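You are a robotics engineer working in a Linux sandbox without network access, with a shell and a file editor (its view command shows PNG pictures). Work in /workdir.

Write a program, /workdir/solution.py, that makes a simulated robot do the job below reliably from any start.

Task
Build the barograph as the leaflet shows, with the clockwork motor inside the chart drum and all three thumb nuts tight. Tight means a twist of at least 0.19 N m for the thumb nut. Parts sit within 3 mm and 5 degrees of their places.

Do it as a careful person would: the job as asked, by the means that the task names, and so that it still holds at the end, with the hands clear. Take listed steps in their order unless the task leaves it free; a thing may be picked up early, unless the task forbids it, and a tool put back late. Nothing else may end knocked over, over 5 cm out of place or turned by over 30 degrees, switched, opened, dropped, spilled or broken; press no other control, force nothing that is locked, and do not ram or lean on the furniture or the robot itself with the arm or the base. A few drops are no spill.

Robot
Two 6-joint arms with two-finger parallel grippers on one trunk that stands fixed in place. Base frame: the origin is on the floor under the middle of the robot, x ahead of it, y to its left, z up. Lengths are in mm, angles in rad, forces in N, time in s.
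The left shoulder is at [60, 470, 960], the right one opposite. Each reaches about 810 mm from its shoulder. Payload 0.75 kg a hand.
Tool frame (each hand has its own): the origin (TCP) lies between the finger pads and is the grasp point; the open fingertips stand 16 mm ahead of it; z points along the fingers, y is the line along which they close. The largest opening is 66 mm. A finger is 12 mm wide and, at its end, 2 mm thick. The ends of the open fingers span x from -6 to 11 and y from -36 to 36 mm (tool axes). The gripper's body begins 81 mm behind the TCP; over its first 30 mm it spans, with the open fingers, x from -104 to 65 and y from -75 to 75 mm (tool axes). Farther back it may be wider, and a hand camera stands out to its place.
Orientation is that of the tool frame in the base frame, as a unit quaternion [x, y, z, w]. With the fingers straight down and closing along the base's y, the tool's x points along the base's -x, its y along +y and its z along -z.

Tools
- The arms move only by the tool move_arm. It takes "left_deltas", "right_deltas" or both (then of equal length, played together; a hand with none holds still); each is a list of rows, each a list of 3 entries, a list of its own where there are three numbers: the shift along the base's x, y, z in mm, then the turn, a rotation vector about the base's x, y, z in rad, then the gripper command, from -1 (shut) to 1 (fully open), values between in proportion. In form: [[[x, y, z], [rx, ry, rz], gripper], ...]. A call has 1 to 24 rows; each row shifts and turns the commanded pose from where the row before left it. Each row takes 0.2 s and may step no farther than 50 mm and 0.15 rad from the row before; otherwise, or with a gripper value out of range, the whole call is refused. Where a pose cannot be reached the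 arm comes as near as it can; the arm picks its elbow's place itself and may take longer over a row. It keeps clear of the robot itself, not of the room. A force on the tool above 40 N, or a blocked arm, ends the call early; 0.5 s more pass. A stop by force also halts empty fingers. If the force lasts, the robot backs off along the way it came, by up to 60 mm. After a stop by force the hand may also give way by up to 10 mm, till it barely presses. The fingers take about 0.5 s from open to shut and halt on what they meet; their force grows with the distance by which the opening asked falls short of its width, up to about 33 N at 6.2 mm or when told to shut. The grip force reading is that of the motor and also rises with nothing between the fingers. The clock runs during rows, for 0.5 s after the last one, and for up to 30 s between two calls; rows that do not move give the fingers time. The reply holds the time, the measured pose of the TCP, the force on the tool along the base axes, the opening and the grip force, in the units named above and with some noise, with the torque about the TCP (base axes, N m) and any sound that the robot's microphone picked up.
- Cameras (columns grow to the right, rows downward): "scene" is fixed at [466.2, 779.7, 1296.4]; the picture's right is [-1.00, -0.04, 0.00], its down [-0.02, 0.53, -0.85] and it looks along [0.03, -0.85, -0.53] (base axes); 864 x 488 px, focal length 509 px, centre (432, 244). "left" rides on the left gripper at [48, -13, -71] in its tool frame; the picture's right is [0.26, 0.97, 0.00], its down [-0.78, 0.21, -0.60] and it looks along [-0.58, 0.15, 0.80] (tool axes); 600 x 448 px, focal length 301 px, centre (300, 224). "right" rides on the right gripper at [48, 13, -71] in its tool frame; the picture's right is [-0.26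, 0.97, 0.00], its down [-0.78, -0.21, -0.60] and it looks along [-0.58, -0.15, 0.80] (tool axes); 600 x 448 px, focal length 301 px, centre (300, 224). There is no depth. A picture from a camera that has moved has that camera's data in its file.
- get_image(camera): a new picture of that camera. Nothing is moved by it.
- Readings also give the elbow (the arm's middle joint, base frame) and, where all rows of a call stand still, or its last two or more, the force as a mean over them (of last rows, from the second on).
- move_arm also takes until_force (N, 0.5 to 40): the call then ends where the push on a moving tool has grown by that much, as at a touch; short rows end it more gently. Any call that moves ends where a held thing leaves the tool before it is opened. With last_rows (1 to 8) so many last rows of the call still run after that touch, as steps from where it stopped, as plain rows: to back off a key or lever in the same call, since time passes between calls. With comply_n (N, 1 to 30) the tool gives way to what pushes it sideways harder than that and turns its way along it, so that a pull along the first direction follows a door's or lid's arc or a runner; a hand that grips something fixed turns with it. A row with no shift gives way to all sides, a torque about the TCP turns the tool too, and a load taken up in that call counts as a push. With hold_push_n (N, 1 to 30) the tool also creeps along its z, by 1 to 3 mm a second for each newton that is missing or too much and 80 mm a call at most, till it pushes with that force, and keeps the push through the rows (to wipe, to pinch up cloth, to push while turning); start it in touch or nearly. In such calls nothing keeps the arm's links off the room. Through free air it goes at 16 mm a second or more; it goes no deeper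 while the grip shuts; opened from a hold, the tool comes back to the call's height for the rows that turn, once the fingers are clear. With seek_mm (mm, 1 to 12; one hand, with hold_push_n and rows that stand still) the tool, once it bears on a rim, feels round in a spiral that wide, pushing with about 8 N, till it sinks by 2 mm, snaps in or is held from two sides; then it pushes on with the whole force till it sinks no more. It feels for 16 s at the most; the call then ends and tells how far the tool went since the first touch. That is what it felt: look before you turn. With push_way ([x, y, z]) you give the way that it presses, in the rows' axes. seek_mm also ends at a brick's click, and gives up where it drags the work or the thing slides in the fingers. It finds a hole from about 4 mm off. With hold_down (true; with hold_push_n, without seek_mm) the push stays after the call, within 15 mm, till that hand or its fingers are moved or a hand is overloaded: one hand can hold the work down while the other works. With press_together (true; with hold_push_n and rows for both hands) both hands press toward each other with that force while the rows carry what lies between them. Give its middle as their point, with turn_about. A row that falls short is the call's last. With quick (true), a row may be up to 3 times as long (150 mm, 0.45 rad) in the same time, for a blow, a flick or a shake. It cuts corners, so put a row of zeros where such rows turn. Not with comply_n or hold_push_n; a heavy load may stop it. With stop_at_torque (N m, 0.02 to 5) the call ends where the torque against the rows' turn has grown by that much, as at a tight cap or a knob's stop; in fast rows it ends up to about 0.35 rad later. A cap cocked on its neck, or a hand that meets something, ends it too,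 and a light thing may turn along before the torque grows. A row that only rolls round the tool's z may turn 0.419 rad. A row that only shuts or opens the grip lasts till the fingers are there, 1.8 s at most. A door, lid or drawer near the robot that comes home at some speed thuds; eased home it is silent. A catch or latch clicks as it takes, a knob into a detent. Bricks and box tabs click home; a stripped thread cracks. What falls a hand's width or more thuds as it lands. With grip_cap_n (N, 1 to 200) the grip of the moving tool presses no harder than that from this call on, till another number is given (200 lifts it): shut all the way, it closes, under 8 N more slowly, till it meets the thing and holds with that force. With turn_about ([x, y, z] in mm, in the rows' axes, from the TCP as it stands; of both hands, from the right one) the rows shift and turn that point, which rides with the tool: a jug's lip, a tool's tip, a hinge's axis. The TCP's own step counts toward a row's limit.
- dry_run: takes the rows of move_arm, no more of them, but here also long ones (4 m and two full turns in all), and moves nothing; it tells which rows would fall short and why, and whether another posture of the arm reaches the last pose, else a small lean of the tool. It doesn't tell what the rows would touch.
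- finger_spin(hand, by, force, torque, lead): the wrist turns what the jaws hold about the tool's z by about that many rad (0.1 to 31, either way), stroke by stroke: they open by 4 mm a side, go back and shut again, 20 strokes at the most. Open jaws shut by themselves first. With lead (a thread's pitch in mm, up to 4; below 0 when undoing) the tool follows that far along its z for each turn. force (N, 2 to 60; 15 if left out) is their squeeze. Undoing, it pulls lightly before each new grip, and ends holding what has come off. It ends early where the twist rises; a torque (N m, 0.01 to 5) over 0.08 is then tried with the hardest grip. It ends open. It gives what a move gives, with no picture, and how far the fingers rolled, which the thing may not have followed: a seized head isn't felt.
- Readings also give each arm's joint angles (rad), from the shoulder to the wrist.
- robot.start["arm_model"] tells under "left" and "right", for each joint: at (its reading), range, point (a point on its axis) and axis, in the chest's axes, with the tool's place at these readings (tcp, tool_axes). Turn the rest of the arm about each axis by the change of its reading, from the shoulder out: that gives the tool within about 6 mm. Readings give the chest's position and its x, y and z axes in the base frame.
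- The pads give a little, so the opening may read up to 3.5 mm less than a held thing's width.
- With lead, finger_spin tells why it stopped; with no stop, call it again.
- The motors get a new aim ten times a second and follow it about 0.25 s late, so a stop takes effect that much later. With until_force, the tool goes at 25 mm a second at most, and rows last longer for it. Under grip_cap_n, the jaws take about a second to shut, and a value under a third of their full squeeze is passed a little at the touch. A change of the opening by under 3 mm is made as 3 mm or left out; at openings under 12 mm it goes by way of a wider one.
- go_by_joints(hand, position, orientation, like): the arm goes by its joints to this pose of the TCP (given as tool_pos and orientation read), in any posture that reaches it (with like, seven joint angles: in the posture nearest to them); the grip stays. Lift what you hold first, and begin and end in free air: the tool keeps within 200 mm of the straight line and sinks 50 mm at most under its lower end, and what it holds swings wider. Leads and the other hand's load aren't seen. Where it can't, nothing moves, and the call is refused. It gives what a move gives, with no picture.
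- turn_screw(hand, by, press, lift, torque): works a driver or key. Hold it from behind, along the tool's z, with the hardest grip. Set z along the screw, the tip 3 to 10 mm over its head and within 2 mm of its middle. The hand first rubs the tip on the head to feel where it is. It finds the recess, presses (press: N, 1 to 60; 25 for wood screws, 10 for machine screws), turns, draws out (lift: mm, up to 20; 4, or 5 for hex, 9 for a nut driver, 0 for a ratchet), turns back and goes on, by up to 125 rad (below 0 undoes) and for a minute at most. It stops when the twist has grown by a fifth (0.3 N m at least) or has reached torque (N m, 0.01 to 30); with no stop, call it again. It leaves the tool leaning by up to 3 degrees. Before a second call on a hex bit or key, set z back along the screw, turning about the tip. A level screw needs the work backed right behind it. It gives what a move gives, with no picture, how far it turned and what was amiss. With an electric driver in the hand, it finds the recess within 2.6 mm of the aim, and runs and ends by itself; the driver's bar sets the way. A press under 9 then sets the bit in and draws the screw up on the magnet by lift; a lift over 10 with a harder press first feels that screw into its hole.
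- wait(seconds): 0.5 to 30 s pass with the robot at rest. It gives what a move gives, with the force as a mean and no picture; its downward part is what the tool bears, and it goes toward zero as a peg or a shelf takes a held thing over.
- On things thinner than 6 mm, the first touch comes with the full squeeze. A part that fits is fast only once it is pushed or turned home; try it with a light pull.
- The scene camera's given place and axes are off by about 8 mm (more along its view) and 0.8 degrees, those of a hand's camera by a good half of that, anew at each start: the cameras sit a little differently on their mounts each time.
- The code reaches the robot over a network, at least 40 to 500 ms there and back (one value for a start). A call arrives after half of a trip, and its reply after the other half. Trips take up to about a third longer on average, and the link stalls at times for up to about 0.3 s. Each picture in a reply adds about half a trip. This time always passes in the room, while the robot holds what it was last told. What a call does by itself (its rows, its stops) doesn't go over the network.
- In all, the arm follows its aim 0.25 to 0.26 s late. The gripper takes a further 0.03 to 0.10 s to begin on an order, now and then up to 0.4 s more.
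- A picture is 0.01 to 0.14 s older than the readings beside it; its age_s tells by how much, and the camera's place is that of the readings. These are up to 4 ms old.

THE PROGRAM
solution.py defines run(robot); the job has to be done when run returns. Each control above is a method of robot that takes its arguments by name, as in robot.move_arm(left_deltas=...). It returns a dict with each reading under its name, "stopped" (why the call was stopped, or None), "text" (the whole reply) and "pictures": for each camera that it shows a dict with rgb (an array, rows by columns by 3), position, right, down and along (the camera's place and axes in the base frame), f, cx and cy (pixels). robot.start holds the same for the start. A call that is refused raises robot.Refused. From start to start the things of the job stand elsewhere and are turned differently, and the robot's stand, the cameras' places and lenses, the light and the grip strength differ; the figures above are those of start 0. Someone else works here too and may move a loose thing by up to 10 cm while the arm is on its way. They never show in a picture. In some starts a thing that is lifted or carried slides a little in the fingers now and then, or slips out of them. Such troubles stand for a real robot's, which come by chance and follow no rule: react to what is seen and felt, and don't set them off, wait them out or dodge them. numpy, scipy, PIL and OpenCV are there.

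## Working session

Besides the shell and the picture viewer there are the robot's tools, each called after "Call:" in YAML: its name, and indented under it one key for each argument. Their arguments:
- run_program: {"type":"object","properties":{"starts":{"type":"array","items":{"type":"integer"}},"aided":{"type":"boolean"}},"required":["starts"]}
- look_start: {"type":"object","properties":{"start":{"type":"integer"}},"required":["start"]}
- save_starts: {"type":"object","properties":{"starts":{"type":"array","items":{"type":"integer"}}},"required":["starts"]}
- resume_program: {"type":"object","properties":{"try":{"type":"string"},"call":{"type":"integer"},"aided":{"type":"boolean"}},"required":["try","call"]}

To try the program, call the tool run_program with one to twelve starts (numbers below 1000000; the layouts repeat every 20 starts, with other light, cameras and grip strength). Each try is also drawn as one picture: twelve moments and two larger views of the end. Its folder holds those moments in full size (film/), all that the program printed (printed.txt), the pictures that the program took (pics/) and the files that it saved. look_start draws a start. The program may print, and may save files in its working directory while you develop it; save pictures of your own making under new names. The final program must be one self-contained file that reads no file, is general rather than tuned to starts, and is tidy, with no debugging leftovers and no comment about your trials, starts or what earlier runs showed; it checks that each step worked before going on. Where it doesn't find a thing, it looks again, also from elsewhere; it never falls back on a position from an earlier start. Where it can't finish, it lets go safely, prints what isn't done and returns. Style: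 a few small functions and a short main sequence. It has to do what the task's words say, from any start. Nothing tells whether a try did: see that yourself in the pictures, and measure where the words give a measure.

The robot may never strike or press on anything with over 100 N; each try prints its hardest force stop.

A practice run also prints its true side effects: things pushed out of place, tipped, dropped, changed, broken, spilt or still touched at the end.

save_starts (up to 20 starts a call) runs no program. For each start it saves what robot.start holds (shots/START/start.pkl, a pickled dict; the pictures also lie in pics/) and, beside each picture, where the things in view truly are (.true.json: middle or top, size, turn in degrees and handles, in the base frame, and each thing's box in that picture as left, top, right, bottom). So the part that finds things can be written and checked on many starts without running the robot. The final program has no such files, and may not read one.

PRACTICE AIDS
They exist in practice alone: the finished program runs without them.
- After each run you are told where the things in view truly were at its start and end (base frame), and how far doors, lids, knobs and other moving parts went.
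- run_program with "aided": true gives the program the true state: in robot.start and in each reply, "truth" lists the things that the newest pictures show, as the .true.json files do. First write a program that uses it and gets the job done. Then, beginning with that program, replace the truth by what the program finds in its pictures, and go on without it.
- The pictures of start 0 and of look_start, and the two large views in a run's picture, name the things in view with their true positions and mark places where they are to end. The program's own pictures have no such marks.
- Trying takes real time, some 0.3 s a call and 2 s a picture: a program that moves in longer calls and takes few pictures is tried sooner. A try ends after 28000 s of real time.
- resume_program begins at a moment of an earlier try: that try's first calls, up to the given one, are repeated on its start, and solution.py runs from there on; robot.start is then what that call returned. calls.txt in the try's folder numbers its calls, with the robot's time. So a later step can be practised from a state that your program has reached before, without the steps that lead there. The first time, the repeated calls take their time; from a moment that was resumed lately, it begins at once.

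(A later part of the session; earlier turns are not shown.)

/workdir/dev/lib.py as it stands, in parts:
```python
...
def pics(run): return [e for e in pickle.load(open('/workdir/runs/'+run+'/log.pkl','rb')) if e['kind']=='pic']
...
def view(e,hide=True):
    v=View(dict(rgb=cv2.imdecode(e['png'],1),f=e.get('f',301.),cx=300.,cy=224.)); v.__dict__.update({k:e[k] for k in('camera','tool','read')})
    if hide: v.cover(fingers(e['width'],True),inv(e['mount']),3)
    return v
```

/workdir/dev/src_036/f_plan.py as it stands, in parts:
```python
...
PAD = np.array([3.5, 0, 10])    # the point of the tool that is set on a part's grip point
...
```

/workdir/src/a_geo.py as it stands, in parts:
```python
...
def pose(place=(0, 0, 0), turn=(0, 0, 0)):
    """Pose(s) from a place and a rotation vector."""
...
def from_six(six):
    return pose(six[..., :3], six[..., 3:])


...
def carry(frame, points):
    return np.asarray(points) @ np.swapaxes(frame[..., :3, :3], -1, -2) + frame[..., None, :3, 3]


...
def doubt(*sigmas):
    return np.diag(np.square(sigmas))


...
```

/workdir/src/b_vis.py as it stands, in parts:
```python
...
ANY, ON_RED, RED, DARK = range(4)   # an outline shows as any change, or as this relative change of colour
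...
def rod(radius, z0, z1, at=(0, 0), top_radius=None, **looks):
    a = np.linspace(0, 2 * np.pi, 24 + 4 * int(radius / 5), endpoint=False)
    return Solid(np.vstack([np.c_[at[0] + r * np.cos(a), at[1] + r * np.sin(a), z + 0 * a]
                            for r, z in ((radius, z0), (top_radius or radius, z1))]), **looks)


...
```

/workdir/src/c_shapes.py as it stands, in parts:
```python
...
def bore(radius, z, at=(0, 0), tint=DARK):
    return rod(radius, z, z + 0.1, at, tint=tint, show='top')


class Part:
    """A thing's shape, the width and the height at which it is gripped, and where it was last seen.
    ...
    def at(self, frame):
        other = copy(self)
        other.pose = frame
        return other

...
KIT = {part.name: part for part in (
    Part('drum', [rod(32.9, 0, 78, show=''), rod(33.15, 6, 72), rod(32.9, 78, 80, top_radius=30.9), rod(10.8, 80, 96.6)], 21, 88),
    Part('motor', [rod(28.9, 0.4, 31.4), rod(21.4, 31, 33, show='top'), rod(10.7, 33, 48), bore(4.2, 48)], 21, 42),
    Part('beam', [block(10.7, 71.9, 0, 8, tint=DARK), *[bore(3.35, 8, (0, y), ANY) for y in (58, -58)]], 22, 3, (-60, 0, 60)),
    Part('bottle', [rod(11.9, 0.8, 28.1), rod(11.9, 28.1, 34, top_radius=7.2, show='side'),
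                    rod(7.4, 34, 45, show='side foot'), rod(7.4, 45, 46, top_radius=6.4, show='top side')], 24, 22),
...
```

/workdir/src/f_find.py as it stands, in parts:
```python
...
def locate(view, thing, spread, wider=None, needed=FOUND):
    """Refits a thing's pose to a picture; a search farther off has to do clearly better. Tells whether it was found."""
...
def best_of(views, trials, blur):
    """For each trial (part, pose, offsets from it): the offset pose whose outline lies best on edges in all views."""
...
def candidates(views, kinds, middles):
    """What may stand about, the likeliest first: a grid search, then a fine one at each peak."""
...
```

View /tmp/m.png

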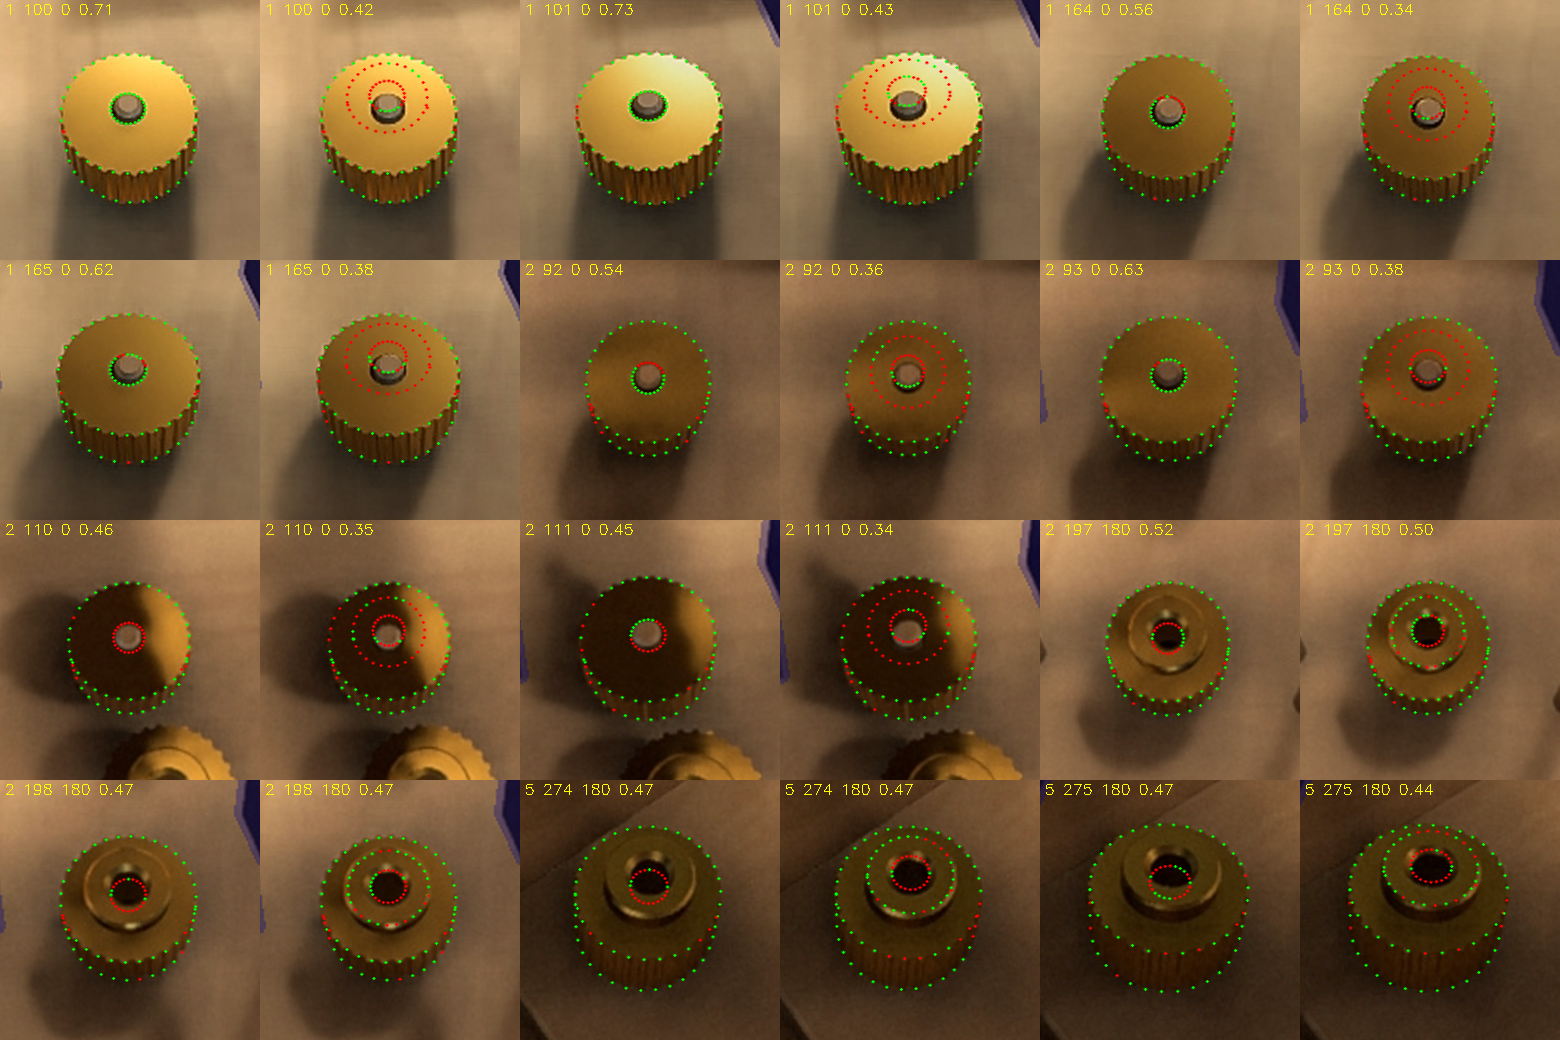

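```bash
cd /workdir; cat > dev/t.py <<'E'
import sys; sys.path.insert(0,'dev')
from lib import *
disc=rod(12.8,4,13.9)
M={'ring':[rod(12.8,4,13.9,show=''),rod(8,14,17.3,show='foot side'),rod(8,17.3,18,top_radius=7.2,show='top')],
 'ring2':[rod(12.8,4,13.9,show=''),rod(8,14,18,top_radius=7.5)],
 'foot':[rod(12.8,4,13.9,show=''),rod(8,14,18,show='foot side')],
 'footD':[rod(12.8,4,13.9,show=''),rod(8,14,18,show='foot side',tint=DARK)],
 'top':[bore(7.3,18,tint=ANY)],
 'hole':[bore(2.7,16.7)]}
print(list(M))
for run,rs in (('028_start1',[(14,26),100,101,164,165]),('028_start2',[(14,26),(98,110),92,93,110,111,197,198]),('028_start5',[(14,26),(262,274),114,115,214,256,274,275]),('028_start13',[(14,26),140,204,229])):
    L=pics(run)
    for r in rs:
        es=L[r[0]:r[1]] if type(r)==tuple else [L[r]]
        V=[view(e) for e in es]
        nuts={(tuple(x['centre']),x['tilt']) for e in es for x in e['truth'] if 'nut' in x['name'] and x['centre'][2]<790 and (len(es)>1 or norm(np.array(x['centre'][:2])-carry(e['tool'],[PAD])[0][:2])<22)}
        for c,t in sorted(nuts):
            if len(V)>1: p=candidates(V,[KIT['nut']],[np.array(c)-9*Z])[0]
            else: p=KIT['nut'].at(pose((*carry(es[0]['tool'],[PAD])[0][:2],c[2]-9))); locate(V[0],p,doubt(3,3,2,.005,.005,0))
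            off=from_six(np.random.default_rng(0).normal(size=(30,6))*[.2,.2,.2,0,0,0])
            ks=[KIT['nut']]+[Part(k,s) for k,s in M.items()]
            o={q.name:m for m,q,f in best_of(V,[(k,p.pose,off) for k in ks],1)}
            print(run[9:],r,t,'z %.1f'%p.pose[2,3],np.array([o[k.name] for k in ks])*100)
E
python3 dev/t.py
```

```text
['ring', 'ring2', 'foot', 'footD', 'top', 'hole']
1 (14, 26) 0 z 747.7 [27.47 -4.18 -4.64 -4.82 -1.17 -1.98  1.13]
1 (14, 26) 0 z 747.1 [27.85 -4.32 -4.41 -7.06 -1.79 -0.4   0.21]
1 (14, 26) 0 z 747.4 [27.86  0.22  0.15 -4.85 -1.35  3.73 -0.27]
1 100 0 z 747.4 [22.15 -1.03 -1.17  0.11 -0.   -0.98  2.13]
1 101 0 z 747.4 [21.64  0.32  0.13  0.06 -0.    0.14 -0.23]
1 164 0 z 747.0 [21.61 -0.55 -0.51 -0.01  0.03 -0.74  0.68]
1 165 0 z 747.4 [21.09 -1.54 -1.62  0.04  0.   -2.1   0.29]
2 (14, 26) 0 z 746.0 [27.63 -6.14 -6.58 -5.2  -1.38 -4.49  1.57]
2 (14, 26) 0 z 746.6 [26.81 -1.86 -2.3  -5.26 -1.46  1.15  0.38]
2 (14, 26) 0 z 748.1 [25.11 -0.12 -0.27 -3.4  -1.09  2.73 -1.64]
2 (98, 110) 0 z 745.4 [25.78 -1.75 -1.99 -5.38 -1.74  1.72 -0.03]
2 (98, 110) 180 z 743.2 [23.57  4.46  4.39  4.92  9.24  3.29  8.82]
2 (98, 110) 0 z 748.6 [25.7   0.42  0.54 -3.65 -0.9   3.45 -1.76]
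2 92 0 z 746.1 [21.32 -0.07  0.11  0.31  0.01 -0.26  0.74]
2 93 0 z 746.9 [19.57 -0.09 -0.18  0.48  0.21 -0.42 -0.14]
2 110 0 z 746.1 [19.96 -0.01 -0.28  0.12  0.33  0.11 -0.53]
2 111 0 z 746.2 [20.07 -0.04 -0.02  1.05  0.94 -0.46 -0.08]
2 197 180 z 743.5 [16.76  7.37  8.91  7.32  8.32  5.88  7.14]
2 198 180 z 743.2 [16.4   6.92  7.03  6.96  8.47  4.65  7.76]
5 (14, 26) 0 z 747.7 [26.67 -4.88 -4.39 -5.77 -1.02 -1.97  0.59]
5 (14, 26) 0 z 747.8 [27.14 -2.48 -2.8  -5.86 -0.87  0.94 -0.69]
5 (14, 26) 0 z 748.0 [25.75  0.96  1.3  -4.21 -0.91  5.44 -1.39]
5 (262, 274) 180 z 744.8 [22.85  4.75  5.16  3.19  0.53  5.05  5.87]
5 114 0 z 747.0 [21.51 -0.06 -0.06  0.11  0.15 -0.12 -0.04]
5 115 0 z 747.6 [20.9   0.01 -0.07  0.28  0.2  -0.2  -0.06]
5 214 0 z 747.3 [20.42  0.04 -0.05  0.18 -0.01 -0.08  0.  ]
5 256 0 z 748.0 [19.76 -1.9  -1.81  0.3   0.55 -2.56 -0.24]
5 274 180 z 744.6 [11.19  5.6   5.52  6.37  9.43  2.71  7.63]
5 275 180 z 744.7 [ 9.17  6.87  9.17  9.61 11.87  2.75  7.82]
13 (14, 26) 0 z 746.7 [27.82 -4.69 -4.78 -5.86 -1.8  -1.85  0.62]
13 (14, 26) 0 z 747.7 [26.62 -2.43 -2.4  -5.51 -1.37  1.01 -0.1 ]
13 (14, 26) 0 z 747.6 [25.47 -1.15 -1.37 -4.52 -0.77  1.89  0.21]
13 140 0 z 746.8 [19.66 -0.03 -0.09  0.05 -0.03 -0.07 -0.23]
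13 204 0 z 746.7 [18.63 -0.34 -0.28 -0.05 -0.02 -0.29  0.29]
13 229 0 z 748.0 [19.27  0.7   1.51  0.02  0.02  1.73 -0.11]
```

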